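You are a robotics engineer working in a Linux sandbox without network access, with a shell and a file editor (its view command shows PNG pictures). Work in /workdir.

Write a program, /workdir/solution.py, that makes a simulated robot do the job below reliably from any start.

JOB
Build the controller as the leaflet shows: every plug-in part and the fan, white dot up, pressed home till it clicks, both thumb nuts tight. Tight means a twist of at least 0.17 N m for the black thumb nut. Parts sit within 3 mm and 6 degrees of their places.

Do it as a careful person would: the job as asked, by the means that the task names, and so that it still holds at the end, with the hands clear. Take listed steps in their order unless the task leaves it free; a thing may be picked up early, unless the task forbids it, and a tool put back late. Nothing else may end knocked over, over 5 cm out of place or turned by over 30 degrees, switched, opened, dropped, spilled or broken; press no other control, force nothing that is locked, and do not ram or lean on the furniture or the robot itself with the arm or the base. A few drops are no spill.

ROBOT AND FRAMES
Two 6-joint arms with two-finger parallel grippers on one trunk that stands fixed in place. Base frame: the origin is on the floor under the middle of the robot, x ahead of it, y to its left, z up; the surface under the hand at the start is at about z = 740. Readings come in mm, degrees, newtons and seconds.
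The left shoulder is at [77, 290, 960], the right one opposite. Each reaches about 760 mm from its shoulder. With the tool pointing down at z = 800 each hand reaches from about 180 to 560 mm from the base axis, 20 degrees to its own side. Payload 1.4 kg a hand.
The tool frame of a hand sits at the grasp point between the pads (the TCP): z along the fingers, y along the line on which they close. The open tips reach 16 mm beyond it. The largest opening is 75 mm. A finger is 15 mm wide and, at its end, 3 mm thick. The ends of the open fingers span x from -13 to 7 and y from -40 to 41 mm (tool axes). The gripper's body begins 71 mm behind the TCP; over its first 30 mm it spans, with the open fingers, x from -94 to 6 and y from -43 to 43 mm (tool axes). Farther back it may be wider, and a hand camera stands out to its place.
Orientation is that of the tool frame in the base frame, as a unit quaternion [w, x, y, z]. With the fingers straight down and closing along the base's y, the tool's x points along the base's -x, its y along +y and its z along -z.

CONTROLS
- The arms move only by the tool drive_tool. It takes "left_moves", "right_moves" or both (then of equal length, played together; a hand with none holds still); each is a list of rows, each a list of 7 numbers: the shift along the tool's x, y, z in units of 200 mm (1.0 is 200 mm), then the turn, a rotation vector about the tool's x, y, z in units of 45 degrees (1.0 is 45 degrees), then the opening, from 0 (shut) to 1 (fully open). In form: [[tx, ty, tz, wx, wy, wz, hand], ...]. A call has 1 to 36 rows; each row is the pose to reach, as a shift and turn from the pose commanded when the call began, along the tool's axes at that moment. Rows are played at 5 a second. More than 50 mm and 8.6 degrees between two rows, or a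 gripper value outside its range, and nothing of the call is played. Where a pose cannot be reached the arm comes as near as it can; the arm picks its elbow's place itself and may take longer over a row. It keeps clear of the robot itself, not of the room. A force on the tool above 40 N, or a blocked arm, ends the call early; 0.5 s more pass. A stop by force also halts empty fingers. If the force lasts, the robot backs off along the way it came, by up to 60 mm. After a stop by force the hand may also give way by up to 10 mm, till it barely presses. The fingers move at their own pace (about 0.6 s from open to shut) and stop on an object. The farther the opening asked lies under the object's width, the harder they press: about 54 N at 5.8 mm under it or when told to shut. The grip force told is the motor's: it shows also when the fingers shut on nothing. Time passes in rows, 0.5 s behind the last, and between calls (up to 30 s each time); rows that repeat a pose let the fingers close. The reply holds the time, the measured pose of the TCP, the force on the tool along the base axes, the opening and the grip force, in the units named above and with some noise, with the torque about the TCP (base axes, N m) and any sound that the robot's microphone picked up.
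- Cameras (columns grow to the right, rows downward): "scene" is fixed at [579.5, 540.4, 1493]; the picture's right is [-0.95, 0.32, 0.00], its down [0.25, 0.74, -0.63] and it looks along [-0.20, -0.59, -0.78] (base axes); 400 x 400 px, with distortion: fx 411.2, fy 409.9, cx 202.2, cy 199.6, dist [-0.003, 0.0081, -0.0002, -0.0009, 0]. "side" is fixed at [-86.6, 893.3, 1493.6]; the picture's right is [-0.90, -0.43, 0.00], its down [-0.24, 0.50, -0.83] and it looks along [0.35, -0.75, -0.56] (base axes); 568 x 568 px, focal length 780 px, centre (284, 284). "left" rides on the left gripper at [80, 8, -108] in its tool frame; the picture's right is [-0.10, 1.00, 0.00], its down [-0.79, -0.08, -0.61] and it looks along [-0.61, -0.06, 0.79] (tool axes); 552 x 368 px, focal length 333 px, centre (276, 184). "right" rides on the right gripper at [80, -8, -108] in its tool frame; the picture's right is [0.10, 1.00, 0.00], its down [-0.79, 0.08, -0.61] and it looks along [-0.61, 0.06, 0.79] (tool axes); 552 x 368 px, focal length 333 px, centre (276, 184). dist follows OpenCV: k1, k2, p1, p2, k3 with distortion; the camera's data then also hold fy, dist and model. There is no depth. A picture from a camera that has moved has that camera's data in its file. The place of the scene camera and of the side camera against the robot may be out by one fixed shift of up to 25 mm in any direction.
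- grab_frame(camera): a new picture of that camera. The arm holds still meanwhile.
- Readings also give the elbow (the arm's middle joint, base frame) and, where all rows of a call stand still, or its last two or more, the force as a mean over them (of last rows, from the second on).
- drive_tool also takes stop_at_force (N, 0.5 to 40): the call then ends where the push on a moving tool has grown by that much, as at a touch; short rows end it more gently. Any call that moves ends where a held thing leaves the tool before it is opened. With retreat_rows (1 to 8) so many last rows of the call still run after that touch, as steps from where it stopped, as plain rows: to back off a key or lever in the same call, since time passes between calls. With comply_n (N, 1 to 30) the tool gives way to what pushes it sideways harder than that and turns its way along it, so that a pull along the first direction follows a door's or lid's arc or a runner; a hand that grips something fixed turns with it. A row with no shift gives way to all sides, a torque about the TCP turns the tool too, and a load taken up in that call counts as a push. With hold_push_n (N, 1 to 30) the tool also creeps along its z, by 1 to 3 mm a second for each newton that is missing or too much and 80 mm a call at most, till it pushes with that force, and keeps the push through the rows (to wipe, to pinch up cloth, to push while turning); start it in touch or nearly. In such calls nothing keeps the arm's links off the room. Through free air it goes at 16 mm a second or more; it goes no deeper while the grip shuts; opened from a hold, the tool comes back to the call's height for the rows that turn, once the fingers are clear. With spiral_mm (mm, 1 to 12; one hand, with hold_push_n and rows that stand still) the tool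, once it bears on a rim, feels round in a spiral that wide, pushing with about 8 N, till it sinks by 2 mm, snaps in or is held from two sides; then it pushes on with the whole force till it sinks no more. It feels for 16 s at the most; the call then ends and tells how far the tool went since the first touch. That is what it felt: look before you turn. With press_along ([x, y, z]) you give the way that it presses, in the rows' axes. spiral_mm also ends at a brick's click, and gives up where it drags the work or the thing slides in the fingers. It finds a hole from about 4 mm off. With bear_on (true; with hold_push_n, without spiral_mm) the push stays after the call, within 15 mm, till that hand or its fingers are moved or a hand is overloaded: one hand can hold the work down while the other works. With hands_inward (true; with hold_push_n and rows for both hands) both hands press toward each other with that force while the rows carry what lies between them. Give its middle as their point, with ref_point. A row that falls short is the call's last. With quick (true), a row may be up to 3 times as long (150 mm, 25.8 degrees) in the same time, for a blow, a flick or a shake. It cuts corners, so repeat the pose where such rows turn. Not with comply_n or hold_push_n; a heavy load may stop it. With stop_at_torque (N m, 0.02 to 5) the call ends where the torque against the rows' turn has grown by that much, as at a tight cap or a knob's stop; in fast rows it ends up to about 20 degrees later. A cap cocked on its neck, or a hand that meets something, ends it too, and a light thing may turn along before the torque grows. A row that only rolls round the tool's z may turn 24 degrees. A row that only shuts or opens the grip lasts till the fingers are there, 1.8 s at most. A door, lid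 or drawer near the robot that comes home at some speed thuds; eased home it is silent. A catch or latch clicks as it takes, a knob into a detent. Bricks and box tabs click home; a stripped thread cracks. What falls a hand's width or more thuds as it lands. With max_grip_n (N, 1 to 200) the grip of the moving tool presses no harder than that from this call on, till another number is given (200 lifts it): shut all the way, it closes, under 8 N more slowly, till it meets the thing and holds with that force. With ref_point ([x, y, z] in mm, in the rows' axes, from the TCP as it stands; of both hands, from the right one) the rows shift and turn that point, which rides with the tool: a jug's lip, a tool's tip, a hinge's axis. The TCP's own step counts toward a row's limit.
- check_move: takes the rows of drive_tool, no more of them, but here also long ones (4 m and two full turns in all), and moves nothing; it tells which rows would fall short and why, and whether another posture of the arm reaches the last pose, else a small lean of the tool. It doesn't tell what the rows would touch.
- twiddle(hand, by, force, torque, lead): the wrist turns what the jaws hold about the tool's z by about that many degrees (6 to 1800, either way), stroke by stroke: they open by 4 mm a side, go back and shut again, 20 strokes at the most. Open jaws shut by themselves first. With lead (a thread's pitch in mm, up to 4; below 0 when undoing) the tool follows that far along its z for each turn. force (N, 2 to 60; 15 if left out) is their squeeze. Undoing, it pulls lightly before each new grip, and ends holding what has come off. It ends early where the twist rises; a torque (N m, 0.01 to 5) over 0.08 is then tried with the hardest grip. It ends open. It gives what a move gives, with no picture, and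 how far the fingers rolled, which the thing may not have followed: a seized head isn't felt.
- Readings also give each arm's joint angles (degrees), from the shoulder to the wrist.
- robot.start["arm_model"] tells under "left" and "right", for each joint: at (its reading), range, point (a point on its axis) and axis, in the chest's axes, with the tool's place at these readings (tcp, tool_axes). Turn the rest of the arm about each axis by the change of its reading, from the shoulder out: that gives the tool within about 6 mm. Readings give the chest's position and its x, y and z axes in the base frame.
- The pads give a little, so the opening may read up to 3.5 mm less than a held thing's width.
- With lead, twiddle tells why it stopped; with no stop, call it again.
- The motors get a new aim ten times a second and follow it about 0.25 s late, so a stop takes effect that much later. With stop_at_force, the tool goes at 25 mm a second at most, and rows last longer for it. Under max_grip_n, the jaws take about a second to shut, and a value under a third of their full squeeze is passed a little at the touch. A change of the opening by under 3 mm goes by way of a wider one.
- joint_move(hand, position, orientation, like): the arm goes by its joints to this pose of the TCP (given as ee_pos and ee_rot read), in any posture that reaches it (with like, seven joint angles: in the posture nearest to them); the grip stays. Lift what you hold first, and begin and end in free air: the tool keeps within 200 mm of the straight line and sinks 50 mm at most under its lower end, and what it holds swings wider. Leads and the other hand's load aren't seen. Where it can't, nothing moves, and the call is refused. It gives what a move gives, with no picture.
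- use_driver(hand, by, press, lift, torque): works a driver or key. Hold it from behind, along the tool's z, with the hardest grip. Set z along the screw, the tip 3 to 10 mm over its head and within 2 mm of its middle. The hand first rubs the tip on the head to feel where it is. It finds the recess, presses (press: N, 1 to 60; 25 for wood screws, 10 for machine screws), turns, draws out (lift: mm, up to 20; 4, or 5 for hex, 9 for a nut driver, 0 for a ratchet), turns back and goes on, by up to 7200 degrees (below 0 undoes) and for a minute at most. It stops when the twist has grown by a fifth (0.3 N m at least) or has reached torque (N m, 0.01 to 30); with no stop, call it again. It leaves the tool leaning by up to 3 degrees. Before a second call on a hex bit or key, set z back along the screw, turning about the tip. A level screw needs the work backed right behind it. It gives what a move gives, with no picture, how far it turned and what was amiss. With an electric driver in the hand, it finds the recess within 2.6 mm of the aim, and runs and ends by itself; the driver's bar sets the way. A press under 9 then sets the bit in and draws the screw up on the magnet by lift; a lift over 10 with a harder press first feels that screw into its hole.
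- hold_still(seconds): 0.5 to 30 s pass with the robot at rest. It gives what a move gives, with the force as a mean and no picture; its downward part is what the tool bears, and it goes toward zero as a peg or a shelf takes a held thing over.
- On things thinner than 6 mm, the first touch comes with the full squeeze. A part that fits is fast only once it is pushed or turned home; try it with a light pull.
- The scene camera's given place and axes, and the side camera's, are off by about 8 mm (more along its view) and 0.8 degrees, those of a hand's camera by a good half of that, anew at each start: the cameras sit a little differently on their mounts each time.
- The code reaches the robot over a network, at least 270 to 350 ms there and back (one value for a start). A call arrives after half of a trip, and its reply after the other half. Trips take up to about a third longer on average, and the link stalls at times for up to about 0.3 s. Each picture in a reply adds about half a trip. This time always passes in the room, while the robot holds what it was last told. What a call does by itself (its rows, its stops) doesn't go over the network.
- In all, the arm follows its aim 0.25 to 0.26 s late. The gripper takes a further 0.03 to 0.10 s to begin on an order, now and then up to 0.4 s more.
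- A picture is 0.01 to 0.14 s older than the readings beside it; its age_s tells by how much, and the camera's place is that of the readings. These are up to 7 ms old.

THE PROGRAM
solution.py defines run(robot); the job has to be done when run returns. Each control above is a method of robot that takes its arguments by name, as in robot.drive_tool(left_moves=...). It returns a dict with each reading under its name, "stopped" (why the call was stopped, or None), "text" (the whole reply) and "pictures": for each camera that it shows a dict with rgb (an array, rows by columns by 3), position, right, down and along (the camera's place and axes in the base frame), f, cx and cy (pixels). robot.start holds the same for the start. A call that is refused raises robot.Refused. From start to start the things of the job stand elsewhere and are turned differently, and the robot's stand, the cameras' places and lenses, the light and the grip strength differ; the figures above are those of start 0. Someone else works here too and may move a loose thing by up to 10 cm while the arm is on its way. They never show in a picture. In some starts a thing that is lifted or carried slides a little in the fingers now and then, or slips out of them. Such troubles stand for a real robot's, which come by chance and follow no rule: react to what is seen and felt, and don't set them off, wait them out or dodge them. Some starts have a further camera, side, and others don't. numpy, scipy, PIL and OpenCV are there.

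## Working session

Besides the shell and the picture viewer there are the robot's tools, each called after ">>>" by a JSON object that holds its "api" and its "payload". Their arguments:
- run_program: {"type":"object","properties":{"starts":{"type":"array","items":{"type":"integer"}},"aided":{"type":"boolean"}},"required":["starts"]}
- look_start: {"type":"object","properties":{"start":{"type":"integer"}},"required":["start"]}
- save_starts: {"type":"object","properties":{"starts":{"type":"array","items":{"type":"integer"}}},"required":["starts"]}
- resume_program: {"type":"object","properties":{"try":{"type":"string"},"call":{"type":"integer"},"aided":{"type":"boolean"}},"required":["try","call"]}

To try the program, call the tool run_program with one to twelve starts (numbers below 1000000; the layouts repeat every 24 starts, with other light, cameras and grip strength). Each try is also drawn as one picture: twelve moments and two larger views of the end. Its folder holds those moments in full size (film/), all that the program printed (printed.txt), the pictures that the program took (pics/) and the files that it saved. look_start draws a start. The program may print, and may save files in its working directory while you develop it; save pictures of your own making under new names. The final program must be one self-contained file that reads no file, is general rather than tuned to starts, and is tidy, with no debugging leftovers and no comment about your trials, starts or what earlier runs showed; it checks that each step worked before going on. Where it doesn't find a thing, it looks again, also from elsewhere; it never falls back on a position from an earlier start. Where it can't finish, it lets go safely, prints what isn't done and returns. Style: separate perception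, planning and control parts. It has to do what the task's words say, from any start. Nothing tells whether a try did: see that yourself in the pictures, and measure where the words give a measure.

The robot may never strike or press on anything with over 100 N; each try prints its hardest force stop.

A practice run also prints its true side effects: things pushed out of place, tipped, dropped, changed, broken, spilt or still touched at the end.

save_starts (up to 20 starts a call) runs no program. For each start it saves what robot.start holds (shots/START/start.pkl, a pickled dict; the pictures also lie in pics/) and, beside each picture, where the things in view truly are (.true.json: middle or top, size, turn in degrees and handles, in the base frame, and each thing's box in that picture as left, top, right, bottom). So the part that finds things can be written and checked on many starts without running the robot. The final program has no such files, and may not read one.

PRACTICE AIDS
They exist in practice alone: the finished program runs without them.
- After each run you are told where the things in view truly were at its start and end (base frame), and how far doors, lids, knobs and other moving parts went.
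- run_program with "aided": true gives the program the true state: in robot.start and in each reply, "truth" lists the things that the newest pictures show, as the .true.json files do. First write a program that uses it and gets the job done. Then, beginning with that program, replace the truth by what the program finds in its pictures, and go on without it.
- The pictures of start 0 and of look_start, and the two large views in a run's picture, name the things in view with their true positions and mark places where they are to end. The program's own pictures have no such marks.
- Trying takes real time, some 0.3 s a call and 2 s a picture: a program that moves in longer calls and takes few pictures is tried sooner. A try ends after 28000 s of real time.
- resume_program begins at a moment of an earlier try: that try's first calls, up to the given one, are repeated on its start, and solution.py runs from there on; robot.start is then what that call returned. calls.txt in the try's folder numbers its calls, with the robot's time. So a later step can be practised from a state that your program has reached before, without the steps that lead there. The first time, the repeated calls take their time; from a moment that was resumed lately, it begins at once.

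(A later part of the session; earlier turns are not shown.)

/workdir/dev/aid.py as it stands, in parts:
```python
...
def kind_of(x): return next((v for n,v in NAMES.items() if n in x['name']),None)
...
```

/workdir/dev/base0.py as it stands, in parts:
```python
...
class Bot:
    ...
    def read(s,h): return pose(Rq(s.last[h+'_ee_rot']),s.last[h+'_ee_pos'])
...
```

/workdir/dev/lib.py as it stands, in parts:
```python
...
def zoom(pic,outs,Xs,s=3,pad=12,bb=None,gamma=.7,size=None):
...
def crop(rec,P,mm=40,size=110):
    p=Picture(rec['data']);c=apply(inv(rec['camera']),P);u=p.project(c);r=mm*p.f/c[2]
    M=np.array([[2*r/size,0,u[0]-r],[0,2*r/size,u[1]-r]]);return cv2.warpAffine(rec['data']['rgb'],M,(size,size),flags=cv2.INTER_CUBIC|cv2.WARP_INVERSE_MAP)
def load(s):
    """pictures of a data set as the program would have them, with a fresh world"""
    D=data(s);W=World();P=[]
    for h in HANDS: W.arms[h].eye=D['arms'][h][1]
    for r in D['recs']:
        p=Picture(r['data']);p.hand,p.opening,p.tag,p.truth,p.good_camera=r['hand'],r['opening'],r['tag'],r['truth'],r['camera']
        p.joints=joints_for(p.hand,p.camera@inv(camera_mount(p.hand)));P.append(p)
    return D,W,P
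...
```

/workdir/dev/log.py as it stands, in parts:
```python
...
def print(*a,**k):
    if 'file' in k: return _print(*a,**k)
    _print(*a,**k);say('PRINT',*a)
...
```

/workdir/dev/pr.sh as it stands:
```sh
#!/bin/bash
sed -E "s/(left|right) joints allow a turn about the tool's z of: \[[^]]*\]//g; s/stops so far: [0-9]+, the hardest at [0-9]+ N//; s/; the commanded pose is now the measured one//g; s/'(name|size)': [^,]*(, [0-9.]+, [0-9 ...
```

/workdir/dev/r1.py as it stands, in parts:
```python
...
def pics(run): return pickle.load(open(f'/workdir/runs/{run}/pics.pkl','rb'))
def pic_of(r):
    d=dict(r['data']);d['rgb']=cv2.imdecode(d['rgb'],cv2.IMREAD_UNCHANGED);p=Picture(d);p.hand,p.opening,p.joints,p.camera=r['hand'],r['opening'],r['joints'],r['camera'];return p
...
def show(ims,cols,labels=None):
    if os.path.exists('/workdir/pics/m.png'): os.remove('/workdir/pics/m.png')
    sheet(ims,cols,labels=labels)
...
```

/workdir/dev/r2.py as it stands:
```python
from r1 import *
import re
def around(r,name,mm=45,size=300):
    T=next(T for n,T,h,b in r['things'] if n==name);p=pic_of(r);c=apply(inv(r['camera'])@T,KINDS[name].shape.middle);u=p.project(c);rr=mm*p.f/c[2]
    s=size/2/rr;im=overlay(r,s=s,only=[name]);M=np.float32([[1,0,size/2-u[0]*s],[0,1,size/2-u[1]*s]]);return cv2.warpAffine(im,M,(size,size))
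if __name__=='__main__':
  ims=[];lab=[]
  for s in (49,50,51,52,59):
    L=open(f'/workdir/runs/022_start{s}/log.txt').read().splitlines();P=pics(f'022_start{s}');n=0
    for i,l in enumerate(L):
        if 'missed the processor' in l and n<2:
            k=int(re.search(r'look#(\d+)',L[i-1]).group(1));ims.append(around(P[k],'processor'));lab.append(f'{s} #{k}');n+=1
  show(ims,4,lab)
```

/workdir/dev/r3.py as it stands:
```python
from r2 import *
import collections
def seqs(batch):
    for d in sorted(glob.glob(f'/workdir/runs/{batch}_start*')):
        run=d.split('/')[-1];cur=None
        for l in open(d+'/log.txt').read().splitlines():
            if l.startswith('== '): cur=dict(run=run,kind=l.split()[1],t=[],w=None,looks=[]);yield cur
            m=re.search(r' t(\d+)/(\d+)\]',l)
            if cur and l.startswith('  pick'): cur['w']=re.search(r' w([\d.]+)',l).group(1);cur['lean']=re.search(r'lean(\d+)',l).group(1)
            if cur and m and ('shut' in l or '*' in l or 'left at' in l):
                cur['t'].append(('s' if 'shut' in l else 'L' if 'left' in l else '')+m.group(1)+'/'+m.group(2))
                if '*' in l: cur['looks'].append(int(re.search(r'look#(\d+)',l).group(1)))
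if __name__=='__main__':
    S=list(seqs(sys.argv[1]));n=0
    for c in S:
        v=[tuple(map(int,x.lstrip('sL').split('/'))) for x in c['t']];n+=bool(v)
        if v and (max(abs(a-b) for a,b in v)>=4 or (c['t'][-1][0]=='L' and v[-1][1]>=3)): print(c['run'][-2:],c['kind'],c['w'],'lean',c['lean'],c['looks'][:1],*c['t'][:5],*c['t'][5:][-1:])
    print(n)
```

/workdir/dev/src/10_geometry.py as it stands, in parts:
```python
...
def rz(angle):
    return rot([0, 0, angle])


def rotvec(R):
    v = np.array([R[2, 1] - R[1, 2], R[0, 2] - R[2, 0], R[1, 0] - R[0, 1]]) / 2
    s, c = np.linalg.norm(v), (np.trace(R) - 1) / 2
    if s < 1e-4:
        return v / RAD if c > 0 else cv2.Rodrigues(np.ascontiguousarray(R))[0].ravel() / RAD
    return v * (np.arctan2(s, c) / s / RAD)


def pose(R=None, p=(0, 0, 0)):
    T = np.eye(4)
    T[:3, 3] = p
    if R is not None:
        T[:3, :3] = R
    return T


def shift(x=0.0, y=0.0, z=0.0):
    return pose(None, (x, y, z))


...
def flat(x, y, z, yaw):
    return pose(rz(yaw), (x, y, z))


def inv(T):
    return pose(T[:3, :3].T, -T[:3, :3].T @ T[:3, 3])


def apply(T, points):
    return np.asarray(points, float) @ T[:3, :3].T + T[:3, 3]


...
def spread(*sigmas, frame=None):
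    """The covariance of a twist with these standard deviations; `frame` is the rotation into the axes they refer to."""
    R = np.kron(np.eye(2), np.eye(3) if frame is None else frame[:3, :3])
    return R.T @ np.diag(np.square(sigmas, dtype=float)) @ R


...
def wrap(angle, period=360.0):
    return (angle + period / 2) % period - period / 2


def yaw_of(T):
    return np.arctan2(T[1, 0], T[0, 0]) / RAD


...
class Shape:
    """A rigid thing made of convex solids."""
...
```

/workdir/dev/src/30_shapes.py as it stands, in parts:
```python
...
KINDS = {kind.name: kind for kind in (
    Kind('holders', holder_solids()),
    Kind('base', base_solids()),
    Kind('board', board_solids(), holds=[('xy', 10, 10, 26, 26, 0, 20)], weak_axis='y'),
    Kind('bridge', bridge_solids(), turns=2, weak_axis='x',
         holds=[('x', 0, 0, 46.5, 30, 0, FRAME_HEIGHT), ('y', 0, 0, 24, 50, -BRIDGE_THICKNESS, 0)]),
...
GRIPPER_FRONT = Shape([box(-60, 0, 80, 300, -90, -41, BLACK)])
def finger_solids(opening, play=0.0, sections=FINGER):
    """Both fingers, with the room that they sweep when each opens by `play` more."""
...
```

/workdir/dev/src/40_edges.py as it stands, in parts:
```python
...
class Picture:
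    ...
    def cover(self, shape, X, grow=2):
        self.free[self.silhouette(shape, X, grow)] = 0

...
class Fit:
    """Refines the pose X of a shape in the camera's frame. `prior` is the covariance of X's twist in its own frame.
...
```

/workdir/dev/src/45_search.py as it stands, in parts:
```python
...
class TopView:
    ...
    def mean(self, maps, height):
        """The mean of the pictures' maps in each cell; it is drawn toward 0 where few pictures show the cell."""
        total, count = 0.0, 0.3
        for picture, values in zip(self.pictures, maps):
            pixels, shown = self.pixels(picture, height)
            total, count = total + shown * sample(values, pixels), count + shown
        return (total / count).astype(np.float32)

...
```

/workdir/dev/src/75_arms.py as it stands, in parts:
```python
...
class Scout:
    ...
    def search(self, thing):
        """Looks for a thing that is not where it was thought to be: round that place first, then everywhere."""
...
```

```bash
cd /workdir/dev; cat > r4.py <<'EOF'
from r3 import *
def true_load(r):
    """true pose of the load in the belief frame (needs an upright load), by way of the board"""
    n,T=[(n,T) for n,T,h,b in r['things'] if h][0];k=KINDS[n];tr=r['truth'] or []
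    B=[x for x in tr if kind_of(x)=='board'];L=[x for x in tr if kind_of(x)==n]
    if not B or not L: return None
    Bb=next(T for m,T,h,b in r['things'] if m=='board');G=flat(*apply(Bb,KINDS['board'].shape.middle),yaw_of(Bb))@inv(flat(*B[0]['centre'],B[0]['yaw']))
    x=min(L,key=lambda x:np.linalg.norm(apply(G,x['centre'])-apply(T,k.shape.middle)))
    if x['tilt']>1.6: return None
    P=G@flat(*x['centre'],x['yaw'])@shift(*-k.shape.middle);P=min(P@k.symmetries,key=lambda Q:abs(wrap(yaw_of(Q)-yaw_of(T))))
    return n,P,T
def cases(batch):
    out=[];run=None
    for c in list(seqs(batch)):
        if not c['looks'] or c['kind'] in('board','bridge'): continue
        if c['run']!=run: run=c['run'];P=pics(run)
        for k in c['looks'][:2]:
            r=P[k];t=true_load(r)
            if t and np.linalg.norm(t[1][:3,3]-t[2][:3,3])<12: out.append((run,k,c['w'],r,*t));break
    return out
if __name__=='__main__':
    C=cases('022');pickle.dump(C,open('/tmp/loads.pkl','wb'));print(len(C),C[0][3]['truth'][0]['centre'])
    G=collections.defaultdict(list);ims=[];lab=[]
    for run,k,w,r,n,P,T in C:
        p=pic_of(r);tc=inv(r['eye']);fing=Shape(finger_solids(r['opening']));p.cover(GRIPPER_FRONT,tc);X=inv(r['camera'])@P;grip=r['eye']@X
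        f=Fit(p,KINDS[n].shape,X,spread(4,2,4,1,.5,1,frame=grip),[(fing,tc)]);g=Fit(p,KINDS[n].shape,X,spread(4,2,4,1,10,1,frame=grip),[(fing,tc)])
        d=lambda f:np.r_[(r['eye']@f.pose)[:3,3]-grip[:3,3],rotvec((r['eye']@f.pose)[:3,:3]@grip[:3,:3].T)[1],f.support*100]
        G[n,w].append(np.r_[d(f),d(g)[[0,2,3,4]]])
        if (n,w) in(('driver','18.3'),('relay','19.0'),('terminal','16.0'),('terminal','12.3')) and len(G[n,w])<3: ims.append(zoom(p,[f.outline],[f.pose],size=(300,300),pad=14));lab.append(f'{n}{w} {run[-2:]}#{k}')
    for key,v in sorted(G.items()): print(key,len(v),np.mean(v,0).round(1),np.std(v,0).round(1)[[0,1,2,7]])
    show(ims,4,lab)
EOF
timeout 500 python3 r4.py
```

```text
170 [411.0, -73.0, 788.0]
('driver', '13.7') 14 [ 0.8 -0.  -0.1 -0.  76.3  0.6  0.4  0.4 76.6] [0.9 0.4 1.4 4.1]
('driver', '18.3') 20 [-0.7 -0.   0.7 -0.  62.3 -1.1 -0.2 -3.5 68.7] [2.2 0.6 2.  5. ]
('fan', '39.6') 17 [ 0.2  0.2 -0.  -0.2 78.5  1.6 -1.7  0.1 77.4] [1.2 0.5 1.5 1.6]
('fuse', '19.0') 3 [ 0.1 -0.2  1.4  0.  56.9  0.4  1.   2.9 64.4] [1.2 0.4 1.9 5.1]
('fuse', '6.0') 9 [-2.3  0.2 -0.   0.  59.1 -1.7 -0.5  0.5 57.7] [1.9 1.2 3.  3. ]
('nut', '23.7') 25 [-0.3  0.1  0.5  0.  64.3 -0.4  0.6 -0.  64.6] [0.7 0.8 0.6 1. ]
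('processor', '16.0') 14 [ 0.4  0.3  0.4 -0.1 58.4  0.   0.6 -0.7 58.5] [0.9 0.6 1.2 1.5]
('processor', '52.0') 2 [ 2.7  0.7 -2.5  0.  64.   3.6 -2.8  3.  65.1] [2.  1.  0.1 2.8]
('relay', '15.5') 6 [ 0.5  0.1  0.6 -0.  70.8  0.2  0.5 -2.1 72.7] [0.9 0.8 1.  3. ]
('relay', '19.0') 8 [-2.1 -0.6  1.3  0.  68.4 -1.4  0.4  1.6 66. ] [2.4 0.8 3.2 3.8]
('spacer', '14.0') 24 [ 0.9 -0.2 -1.5  0.  48.8  1.1 -1.   1.5 49.1] [3.  1.2 2.2 4.1]
('terminal', '12.3') 18 [-0.4  0.1  1.2 -0.  66.9 -0.3  0.3 -1.7 70.4] [0.6 0.6 1.  2.8]
('terminal', '16.0') 10 [ 1.  -0.3 -0.2  0.  75.7  1.4  0.   3.  80.4] [0.9 0.4 1.2 5.7]
```

View /workdir/pics/m.png

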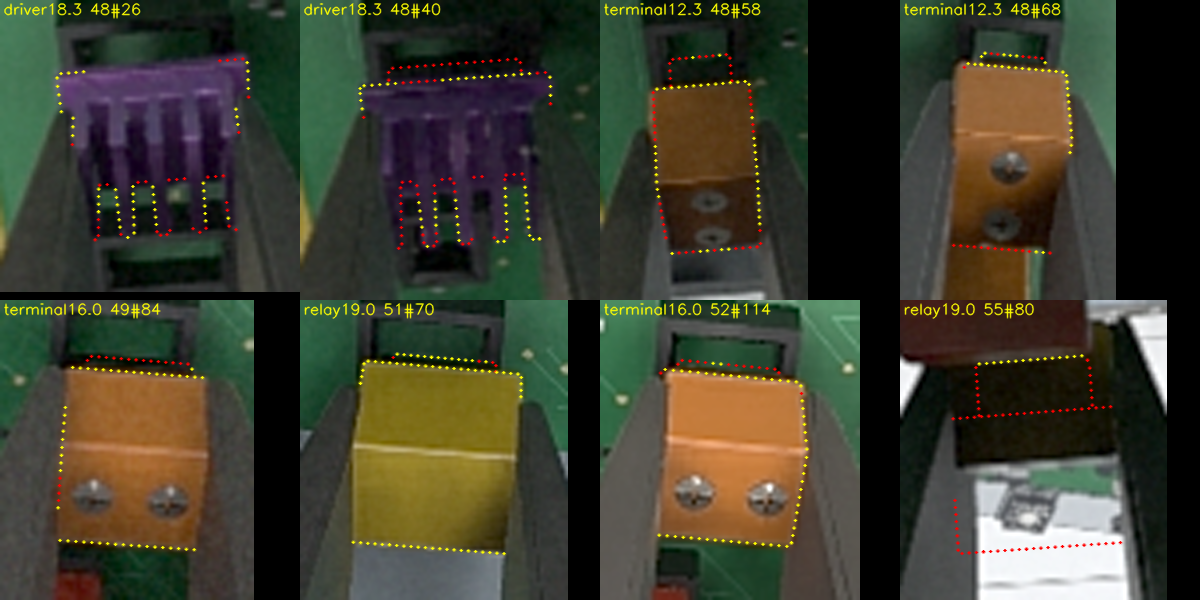

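```bash
cd /workdir/dev; cat > r5.py <<'EOF'
from r3 import *
C=pickle.load(open('/tmp/loads.pkl','rb'));D=[]
for run,k,w,r,n,P,T in C:
    L=open(f'/workdir/runs/{run}/log.txt').read().splitlines();i=next(i for i,l in enumerate(L) if f'look#{k} ' in l)
    pk=next(l for l in L[i::-1] if l.startswith('  pick'));sh=next(l for l in L[i::-1] if 'shut w' in l)
    g=np.array(re.search(r'grasp\[([^]]*)\]',pk).group(1).split(),float);off=np.array(re.search(r'off \[([^]]*)\]',sh).group(1).split(),float)
    tool=r['camera']@inv(r['eye']);Ps=P@KINDS[n].symmetries if not KINDS[n].round else [P@pose(rz(yaw_of(T)-yaw_of(P)))]
    d=min(((inv(Q)@tool)[:3,3]-g for Q in Ps),key=np.linalg.norm);D.append(np.linalg.norm(d))
    if np.linalg.norm(d)>3.3: print(run[-2:],k,n,w,'d',d.round(1),'off',off,re.search(r'lean\d+',pk).group(0),sh[-7:])
print(np.percentile(D,[25,50,75,90]).round(1))
EOF
python3 r5.py; grep -h -B2 'slipped out' ../runs/022_start*/log.txt | grep -v PRINT | cut -c1-110
```

```text
48 68 terminal 12.3 d [-0.4 -0.  -3.5] off [ 0.2  0.4 -1.4] lean0 1 t0/0]
48 95 nut 23.7 d [-0.4  0.2 -4.7] off [ 0.3 -0.3 -2.5] lean0 0 t0/0]
50 52 processor 16.0 d [-3.1 -0.4 -1.6] off [ 0.3 -0.5 -0.6] lean10 1 t0/0]
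50 75 driver 18.3 d [ 1.9 -0.1  3.6] off [-0.2  0.  -0.9] lean40 1 t0/0]
50 96 terminal 12.3 d [ 2.4  0.2 -3.4] off [-0.1  1.1 -0.8] lean0 2 t0/0]
51 57 driver 13.7 d [-1.   1.3 -3.4] off [ 0.2  0.4 -1.8] lean25 0 t0/0]
52 80 fuse 6.0 d [-3.2  0.1 -5.2] off [-0.3 -0.3 -0.2] lean15 0 t0/0]
52 92 fuse 19.0 d [-0.5 -0.1 -5.2] off [-0.9  0.2 -2.4] lean20 1 t0/0]
54 24 processor 52.0 d [1.3 2.8 1.3] off [-0.7  0.1 -0.4] lean10 0 t0/0]
54 35 driver 18.3 d [-2.4  0.5 -2.9] off [-0.1  0.1 -1.3] lean0 1 t0/0]
54 125 fan 39.6 d [ 3.4 -0.2 -0.8] off [ 0.1 -0.1  0.2] lean15 1 t0/0]
55 67 fuse 19.0 d [-0.7  0.7 -3.6] off [-1.  -0.7 -2. ] lean35 1 t0/0]
55 80 relay 19.0 d [-0.1 -3.5 -4.9] off [-2.3  0.9 -1.7] lean50 2 t0/0]
55 90 relay 19.0 d [-0.7 -2.1 -2.6] off [-0.3 -0.6 -0.3] lean50 1 t0/0]
56 118 nut 23.7 d [ 2.8 -1.4 -3.5] off [-0.7 -0.1 -1. ] lean45 0 t0/0]
57 61 relay 19.0 d [-0.8 -3.7 -1.5] off [ 0.  -1.  -0.5] lean50 3 t0/0]
57 76 relay 19.0 d [-1.5 -2.6 -5.4] off [-3.  -0.4 -1.5] lean50 3 t0/0]
57 136 nut 23.7 d [ 2.  -0.2 -2.9] off [-0.2  1.8 -0.9] lean0 0 t0/0]
58 32 driver 13.7 d [-0.1 -1.6 -3.4] off [ 0.1 -0.2 -1.3] lean15 2 t0/0]
58 43 fuse 6.0 d [ 2.5 -0.1 -2.4] off [ 0.3  0.5 -0.4] lean30 2 t0/0]
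58 75 terminal 16.0 d [0.1 4.4 1. ] off [-2.  -0.7 -0.1] lean30 t90/90]
58 125 spacer 14.0 d [ 3.   0.7 -1.9] off [ 0.4  1.3 -0.7] lean20 0 t0/0]
[1.3 1.8 2.6 3.5]
   shut w38.9 off [ 0.4 -0.1 -0.7]  [err [ 8.8 -2.3  1. ] y0 t180/0]
   ! c1065 F[ 0  0 -1] Tz0.01 w0.0  17 (left hand): the held thing left the tool 
--
   shut w39.0 off [ 0.1  0.5 -1.1]  [err [-2.1 -0.4 -0.7] y2 t0/0]
   ! c761 F[1 0 1] Tz-0.01 w0.0  2 (right hand): the held thing left the tool 
--
   shut w49.0 off [-0.3 -0.1  0.7]  [err [-1.8 -8.7  0.6] y-1 t0/0]
   ! c413 F[2 1 1] Tz0.01 w0.0  11 (right hand): the held thing left the tool 
```

```bash
cd /workdir/dev; f(){ sed 's/(left hand)\|(right hand)//; s/it sank and bears again, or is held from two sides/SANK/; s/the torque grew by the amount asked/TQ/; s/max 0.*//; s/  */ /g' | cut -c1-150; }; grep 'fan' ../runs/022_start52/log.txt | grep 'enter\|identify' | head -5 | f;  sed -n '/== processor/,/== driver/p' ../runs/022_start50/log.txt | grep -B3 'could not be set' | f; cat > r6.py <<'EOF'
from r3 import *
L=open('/workdir/runs/022_start52/log.txt').read().splitlines();i=next(i for i,l in enumerate(L) if l.startswith('== fan'));ks=[int(re.search(r'look#(\d+)',l).group(1)) for l in L[i:i+8] if 'look#' in l][:3]
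P=pics('022_start52');T=next(T for n,T,h,b in P[ks[-1]]['things'] if n=='fan');m=apply(T,KINDS['fan'].shape.middle)
def cr(r,m,mm,size=300):
    p=pic_of(r);return crop(dict(data=dict(r['data'],rgb=p.rgb.astype(np.uint8)),camera=r['camera']),m,mm,size)
ims=[cr(P[k],m,45) for k in ks]
Q=pics('022_start53');ims+=[cv2.resize(pic_of(Q[k]).rgb.astype(np.uint8),(450,300)) for k in(96,)]+[cv2.resize(pic_of(Q[k]).rgb.astype(np.uint8),(450,300)) for k in(109,len(Q)-1)]
if __name__=='__main__': show(ims,3)
EOF
python3 r6.py; sed -n '/== board/,/== proc/p' ../runs/022_start53/log.txt | tail -6 | f;  grep 'left at' ../runs/022_start53/log.txt | sed -n '10,12p' | f
```

```text
 enter fan [ 294. -222. 750.] m2.02 [err [ 8.3 -2.5 -0.2] y0 t0/0]
 identify fan [ 294. -222. 749.] -> [ 295. -222. 751.] merit 2.04 tilt 180
 enter fan [ 295. -222. 751.] m2.04 [err [ 9.2 -2.1 1.1] y0 t180/0]
 identify fan [292. 103. 749.] -> [292. 102. 750.] merit 2.02 tilt 179
 enter fan [292. 102. 750.] m2.02 [err [ 8.1 -0.8 -0.3] y0 t179/0]
 go miss 39 [290. -14. 789.] [ 57. 20. 134. -17. 112. 17.]
 look#32 c109 l *pro60 bas66/11 boa65 hol60 bri74 spa42 fus79 dri50 ter76 fan91 rel57 dri64 nut68 [err [10.5 -6.8 -0.8] y-0 t4/3]
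 ! c110 F[ 2 2 -1] Tz-0.32 w16.6 left hand out of reach, approached as far as the arm can: row 1 (row 1: the arm would meet the robot's body; short by
PRINT Trying again: the processor could not be set down.
--
 go miss 38 [293. -24. 792.] [ 62. 38. 92. 54. 129. 90.]
 look#43 c154 l *pro70 bas74 boa62 hol96 spa41 spa51 dri64 rel80 fus70 dri71 [err [11.7 -4.5 -1. ] y-2 t4/6]
 ! c155 F[-1 0 1] Tz-0.04 w16.6 left hand out of reach, approached as far as the arm can: row 1 (row 1: the arm would meet the robot's body; short by 
PRINT Trying again: the processor could not be set down.
 push4 c55 [0.4 0.9 3.2] y0.3 F[0 3 2] Tz-0.06 w25.7 
 push4 c56 [0.7 0.9 2.1] y0.2 F[0 4 4] Tz0.02 w25.7 
 push5 c57 [0.6 0.8 1.8] y0.2 F[0 3 4] Tz0.01 w25.7 
 look#16 c61 r boa89 bas63 hol95 fan87 
 left at [ 0.4 0.1 -0. 0.1 -0.1 0.4] True [err [ 0.2 -7.3 -0.2] y-1 t0/0]
== processor c61 t139 cpu27
 left at [-0.4 0.8 0.1 0.1 -0.1 -0. ] True [err [-2.2 -8.5 -0.1] y0 t0/0]
 left at [-0. 0. 0. -0. -0. 0.] False [err [ 1.9 -8.2 0.1] y0 t0/0]
 left at [ 0.4 -0.4 1.9 0.2 -0.9 -0.2] True [err [ 0.3 -7.7 0.2] y-1 t1/1]
```

View /workdir/pics/m.png

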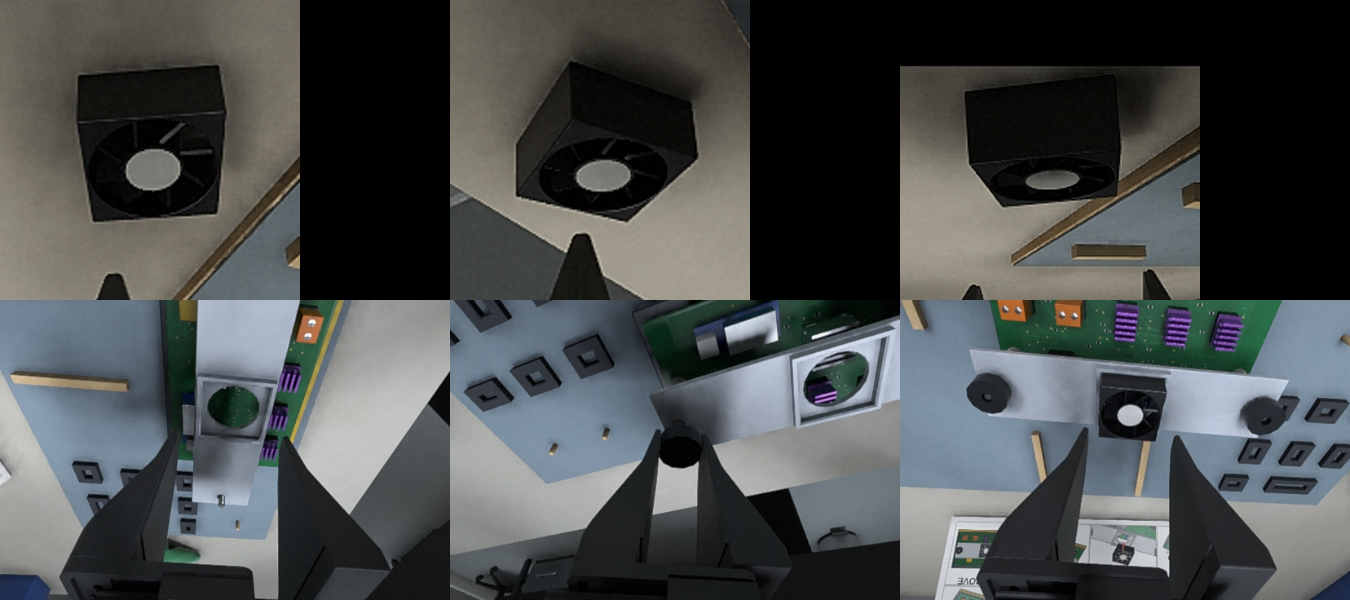

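```bash
cd /workdir/dev; ls; wc -l src/*; cat src/00_head* src/10_geometry* src/20_arm*
```

```text
aid.py
base0.py
board.pkl
build.py
cal0.pkl
cal18.pkl
cams.pkl
cov.py
cov2.py
d0.py
d1.py
d2.py
d3.py
d4.py
d5.py
d6.py
e1.py
e2.py
ed.py
fingers.pkl
k0.py
l1.py
lib.py
lib_old.py
log.py
m1.py
m10.py
m11.py
m12.py
m13.py
m14.py
m15.py
m16.py
m2.py
m3.py
m4.py
m5.py
m6.py
m7.py
m8.py
m9.py
mask_005_start0_left.npy
mask_005_start0_right.npy
mask_006_start13_left.npy
mask_006_start13_right.npy
mask_006_start3_left.npy
mask_006_start3_right.npy
n1.py
n2.py
others.pkl
p1.py
p2.py
pr.sh
q1.py
q2.py
q3.py
q4.py
q5.py
q6.py
q7.py
r1.py
r2.py
r3.py
r4.py
r5.py
r6.py
sh.sh
sheet.py
show_truth.py
skip.py
src
src_old
t1.py
t10.py
t11.py
t12.py
t2.py
t3.py
t4.py
t5.py
t6.py
t7.py
t8.py
t9.py
tj.py
tr0.py
v1.py
w26.pkl
w30.pkl
w32.pkl
w33.pkl
w34.pkl
w36.pkl
w42.pkl
w43.pkl
w45.pkl
w46.pkl
    12 src/00_head.py
   221 src/10_geometry.py
    99 src/20_arm.py
   128 src/30_shapes.py
   240 src/40_edges.py
   189 src/45_search.py
   200 src/50_world.py
   193 src/55_finder.py
   311 src/60_planning.py
   124 src/70_control.py
   369 src/75_arms.py
    88 src/80_job.py
  2174 total
"""Builds the sorter controller as its leaflet shows.

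Layout of this file: geometry, the arms' kinematics, shapes of the things, perception, planning, control, the job.
Lengths are in mm and angles in degrees; a pose is a 4 x 4 matrix.
"""
import functools
import itertools
import re

import cv2
import numpy as np

# ======================================================================================================================
# Geometry
# ======================================================================================================================

RAD = np.pi / 180
UP = np.array([0.0, 0.0, 1.0])


def rot(vector):
    return cv2.Rodrigues(np.asarray(vector, float) * RAD)[0]


def rx(angle):
    return rot([angle, 0, 0])


def ry(angle):
    return rot([0, angle, 0])


def rz(angle):
    return rot([0, 0, angle])


def rotvec(R):
    v = np.array([R[2, 1] - R[1, 2], R[0, 2] - R[2, 0], R[1, 0] - R[0, 1]]) / 2
    s, c = np.linalg.norm(v), (np.trace(R) - 1) / 2
    if s < 1e-4:
        return v / RAD if c > 0 else cv2.Rodrigues(np.ascontiguousarray(R))[0].ravel() / RAD
    return v * (np.arctan2(s, c) / s / RAD)


def pose(R=None, p=(0, 0, 0)):
    T = np.eye(4)
    T[:3, 3] = p
    if R is not None:
        T[:3, :3] = R
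    return T


def shift(x=0.0, y=0.0, z=0.0):
    return pose(None, (x, y, z))


def about(R, point):
    """A rotation about a point."""
    return pose(R, point - R @ point)


def flat(x, y, z, yaw):
    return pose(rz(yaw), (x, y, z))


def inv(T):
    return pose(T[:3, :3].T, -T[:3, :3].T @ T[:3, 3])


def apply(T, points):
    return np.asarray(points, float) @ T[:3, :3].T + T[:3, 3]


def apply_each(poses, points):
    """The points as each of a stack of poses carries them."""
    return points @ poses[:, :3, :3].transpose(0, 2, 1) + poses[:, None, :3, 3]


def twist(T):
    """Shift and rotation vector of a pose, as six numbers."""
    return np.r_[T[:3, 3], rotvec(T[:3, :3])]


def untwist(x):
    return pose(rot(x[3:]), x[:3])


def skew(v):
    return np.array([[0, -v[2], v[1]], [v[2], 0, -v[0]], [-v[1], v[0], 0]])


def adjoint(T):
    """Carries a small twist from the frame T into the frame in which T is given."""
    A = np.zeros((6, 6))
    A[:3, :3] = A[3:, 3:] = T[:3, :3]
    A[:3, 3:] = skew(T[:3, 3]) @ T[:3, :3] * RAD
    return A


def spread(*sigmas, frame=None):
    """The covariance of a twist with these standard deviations; `frame` is the rotation into the axes they refer to."""
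    R = np.kron(np.eye(2), np.eye(3) if frame is None else frame[:3, :3])
    return R.T @ np.diag(np.square(sigmas, dtype=float)) @ R


def unit(v):
    v = np.asarray(v, float)
    return v / np.maximum(np.linalg.norm(v, axis=-1, keepdims=True), 1e-12)


def wrap(angle, period=360.0):
    return (angle + period / 2) % period - period / 2


def yaw_of(T):
    return np.arctan2(T[1, 0], T[0, 0]) / RAD


def angle_between(a, b):
    return np.arccos(np.clip(unit(a) @ unit(b), -1, 1)) / RAD


def turn_onto(a, b):
    """The shortest rotation that takes direction a to direction b."""
    axis = np.cross(a, b)
    if np.linalg.norm(axis) < 1e-9:
        axis = np.cross(a, [0.3, 0.5, 0.8])
    return rot(unit(axis) * angle_between(a, b))


def blend(A, B, share):
    return pose(A[:3, :3] @ rot(share * rotvec(A[:3, :3].T @ B[:3, :3])), A[:3, 3] + share * (B[:3, 3] - A[:3, 3]))


def from_quaternion(q):
    w, x, y, z = unit(q)
    return np.eye(3) + 2 * w * skew([x, y, z]) + 2 * skew([x, y, z]) @ skew([x, y, z])


class Solid:
    """A convex solid spanned by two matching rings of corners."""

    def __init__(self, ring_a, ring_b, stuff):
        n = len(ring_a)
        self.stuff = stuff
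        self.corners = np.array([*ring_a, *ring_b], float)
        faces = [list(range(n)), list(range(n, 2 * n))] + [[i, (i + 1) % n, n + (i + 1) % n, n + i] for i in range(n)]
        middle = self.corners.mean(0)
        self.planes = []
        for face in faces:
            ring = self.corners[face]
            normal = unit(np.cross(ring, np.roll(ring, -1, 0)).sum(0))
            normal *= np.sign(normal @ (ring.mean(0) - middle))
            self.planes.append([*normal, (ring @ normal).max()])
        self.edges = []
        for i in range(n):
            j = (i + 1) % n
            self.edges += [(i, j, 0, 2 + i), (n + i, n + j, 1, 2 + i), (j, n + j, 2 + i, 2 + j)]


def prism(outline, z0, z1, stuff):
    return Solid([(x, y, z0) for x, y in outline], [(x, y, z1) for x, y in outline], stuff)


def box(x, y, length, width, z0, z1, stuff):
    return prism([(x + i * length / 2, y + j * width / 2) for i, j in ((1, 1), (-1, 1), (-1, -1), (1, -1))], z0, z1, stuff)


def rod(x, y, diameter, z0, z1, stuff, sides=16, turn=0.0):
    angles = np.arange(sides) * 2 * np.pi / sides + turn * RAD
    return prism(np.c_[x + diameter / 2 * np.cos(angles), y + diameter / 2 * np.sin(angles)], z0, z1, stuff)


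def walls(x, y, length, width, thickness, z0, z1, stuff, funnel=0.0):
    """Four walls round an opening; their tops slope inward by the depth of the funnel."""
    section = ((0, z0), (thickness, z0), (thickness, z1 - funnel), (0, z1))
    solids = []
    for s in (1, -1):
        solids.append(Solid(*[[(x + e * length / 2, y + s * (width / 2 - d), z) for d, z in section] for e in (1, -1)], stuff))
        solids.append(Solid(*[[(x + s * (length / 2 - d), y + e * width / 2, z) for d, z in section] for e in (1, -1)], stuff))
    return solids


class Shape:
    """A rigid thing made of convex solids."""

    def __init__(self, solids):
        self.solids = solids
        self.stuff = np.array([s.stuff for s in solids] + [OTHER])
        self.corners = np.vstack([s.corners for s in solids])
        self.planes = np.vstack([s.planes for s in solids])
        self.first_plane = np.cumsum([0] + [len(s.planes) for s in solids])[:-1]
        self.first_corner = np.cumsum([0] + [len(s.corners) for s in solids])[:-1]
        self.edges = np.vstack([np.array(s.edges) + [c, c, p, p] for s, c, p in zip(solids, self.first_corner, self.first_plane)])
        self.edge_owner = np.concatenate([np.full(len(s.edges), k) for k, s in enumerate(solids)])
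        self.low, self.high = self.corners.min(0), self.corners.max(0)
        self.middle = (self.low + self.high) / 2
        self.radius = np.linalg.norm(self.high - self.middle)

    def points(self):
        """Points along all edges, a few millimetres apart."""
        a, b = self.corners[self.edges[:, 0]], self.corners[self.edges[:, 1]]
        step = np.clip(self.radius / 30, 2.5, 6)
        points = np.vstack([self.corners] + [np.linspace(p, q, int(np.linalg.norm(q - p) / step) + 2) for p, q in zip(a, b)])
        return points[np.unique(np.round(points / step), axis=0, return_index=True)[1]]

    def cast(self, origin, rays):
        """For each ray from the origin: the solid that it hits first (-1 for none), and at which multiple of the ray."""
        slope = (self.planes[:, :3] @ rays.T).astype(np.float32)
        slope[np.abs(slope) < 1e-9] = 1e-9
        t = (self.planes[:, 3] - self.planes[:, :3] @ origin).astype(np.float32)[:, None] / slope
        enter = np.maximum.reduceat(np.where(slope < 0, t, -np.inf), self.first_plane)
        leave = np.minimum.reduceat(np.where(slope > 0, t, np.inf), self.first_plane)
        enter[(enter > leave) | (enter < 0)] = np.inf
        depth = enter.min(0)
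        return np.where(np.isfinite(depth), enter.argmin(0), -1), depth

    def distance(self, points):
        """A lower bound of each point's distance from the shape; below zero inside."""
        planes, listed = self.planes.astype(np.float32), points.reshape(-1, 3).astype(np.float32)
        least = np.full(len(listed), np.inf, np.float32)
        for some in np.split(planes, self.first_plane[1:]):
            np.minimum(least, (some[:, :3] @ listed.T - some[:, 3:]).max(0), out=least)
        return least.reshape(points.shape[:-1])


def resting(shape, R, x, y, ground):
    """The pose of a shape that is turned by R, with its middle over (x, y) and its lowest corner on the ground."""
    middle = R @ shape.middle
    return pose(R, (x - middle[0], y - middle[1], ground - (shape.corners @ R[2]).min()))


# ======================================================================================================================
# The arms' kinematics
# ======================================================================================================================

HANDS = ('left', 'right')
SIDE = {'left': 1, 'right': -1}
DOWN = np.diag([-1.0, 1.0, -1.0])
SHOULDER = {hand: np.array([60, 300 * SIDE[hand], 960.0]) for hand in HANDS}
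SQUARE_POSTURE = np.array([0, 0, 90, 90, 90, 0.0])
JOINT_LOW = np.array([-100, -70, 27, -84, 12, -113.0])
JOINT_HIGH = np.array([110, 110, 160, 84, 168, 113.0])
WRIST_IN_TOOL = np.array([-44.0, 0.0, -166.3])
UPPER_ARM, FOREARM, WRIST_LINK = 264.0, np.array([245.0, 0.0, 60.0]), 74.0
FULL_OPENING = 75.0


def joint_axes(hand):
    s = SIDE[hand]
    return np.array([[0, 0, -s], [0, 1, 0], [0, 1, 0], [0, 1, 0], [s, 0, 0], [0, 0, s]], float)


def link_frames(hand, joints):
    """The frames behind the six joints, and last the tool's."""
    offsets = (SHOULDER[hand], [20, 0, 0], [0, 0, UPPER_ARM], FOREARM, [0, 0, -WRIST_LINK], [0, 0, 0])
    T, frames = np.eye(4), []
    for axis, offset, angle in zip(joint_axes(hand), offsets, joints - SQUARE_POSTURE):
        T = T @ pose(rot(axis * angle), offset)
        frames.append(T)
    return frames + [T @ pose(DOWN, -DOWN @ WRIST_IN_TOOL)]


def tool_pose(hand, joints):
    return link_frames(hand, joints)[-1]


def joints_for(hand, T):
    """The joint angles (elbow up) that put the tool at a pose, or at each of a stack; the arm is straight if it is too far."""
    s, M = SIDE[hand], T[..., :3, :3] @ DOWN
    wrist = T[..., :3, 3] + T[..., :3, :3] @ WRIST_IN_TOOL - SHOULDER[hand]
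    heading = np.arctan2(wrist[..., 1], wrist[..., 0])
    cos, sin = np.cos(heading)[..., None], np.sin(heading)[..., None]
    ahead, across = cos * M[..., 0, :] + sin * M[..., 1, :], cos * M[..., 1, :] - sin * M[..., 0, :]
    pitch = np.arctan2(ahead[..., 2], M[..., 2, 2])
    swing, roll = np.arcsin(np.clip(-across[..., 2], -1, 1)), np.arctan2(across[..., 0], across[..., 1])
    out = np.hypot(wrist[..., 0], wrist[..., 1]) - 20 + WRIST_LINK * np.sin(pitch)
    rise = wrist[..., 2] + WRIST_LINK * np.cos(pitch)
    span, forearm = np.hypot(out, rise), np.linalg.norm(FOREARM)
    shoulder = np.arctan2(out, rise) - np.arccos(np.clip((UPPER_ARM ** 2 + span ** 2 - forearm ** 2) / (2 * UPPER_ARM * span), -1, 1))
    elbow = np.arccos(np.clip((span ** 2 - UPPER_ARM ** 2 - forearm ** 2) / (2 * UPPER_ARM * forearm), -1, 1))
    elbow = elbow - np.arctan2(FOREARM[0], FOREARM[2])
    return SQUARE_POSTURE + np.stack([-s * heading, shoulder, elbow, pitch - shoulder - elbow, s * swing, s * roll], -1) / RAD


def strain(joints):
    """Near 0 for an easy posture, about 1 at a joint's limit, infinite beyond it."""
    room = np.minimum(joints - JOINT_LOW, JOINT_HIGH - joints)
    return np.where(room.min(-1) >= 0, np.exp(-np.maximum(room, 0) / [10, 10, 14, 7, 10, 8]).sum(-1), np.inf)


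def camera_mount(hand):
    """The hand camera's nominal pose in the tool frame."""
    along = unit([-0.6095, -0.0595 * SIDE[hand], 0.7905])
    right = unit([-along[1] / along[0], 1, 0])
    return pose(np.array([right, np.cross(along, right), along]).T, [79.7, 7.8 * SIDE[hand], -107.8])


class ArmModel:
    """Tells where a hand truly is at given joint readings.

    Its errors: six lasting joint offsets, six that pass with the posture, a twist of the shoulder and one of the hand."""

    SIGMAS = np.array([2.0] * 6 + [0.2] * 6 + [2, 2, 2, 0.4, 0.4, 0.4] + [1.2, 1.2, 1.2, 0.3, 0.3, 0.3])
    PASSING = slice(6, 12)

    def __init__(self, hand):
        self.hand = hand
        self.errors = np.zeros(len(self.SIGMAS))
        self.eye = camera_mount(hand)

    def terms(self):
        lasting, passing, shoulder, wrist = self.errors.reshape(4, 6)
        return shift(*SHOULDER[self.hand]) @ untwist(shoulder) @ shift(*-SHOULDER[self.hand]), lasting + passing, untwist(wrist)

    def true_pose(self, joints):
        stand, offsets, wrist = self.terms()
        return stand @ tool_pose(self.hand, joints + offsets) @ wrist

    def joints_for(self, T):
        stand, offsets, wrist = self.terms()
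        joints = joints_for(self.hand, inv(stand) @ T @ inv(wrist))
        return np.where(joints[..., 2:3] > 14, joints - offsets, 0.0)

    def jacobian(self, joints):
        """The tool's twist, in its own frame, for a change of each error."""
        *frames, tool = link_frames(self.hand, joints + self.terms()[1])
        turns = np.array([adjoint(inv(tool) @ frame)[:, 3:] @ axis for frame, axis in zip(frames, joint_axes(self.hand))]).T
        return np.hstack([turns, turns, adjoint(inv(tool) @ shift(*SHOULDER[self.hand])), np.eye(6)])
```

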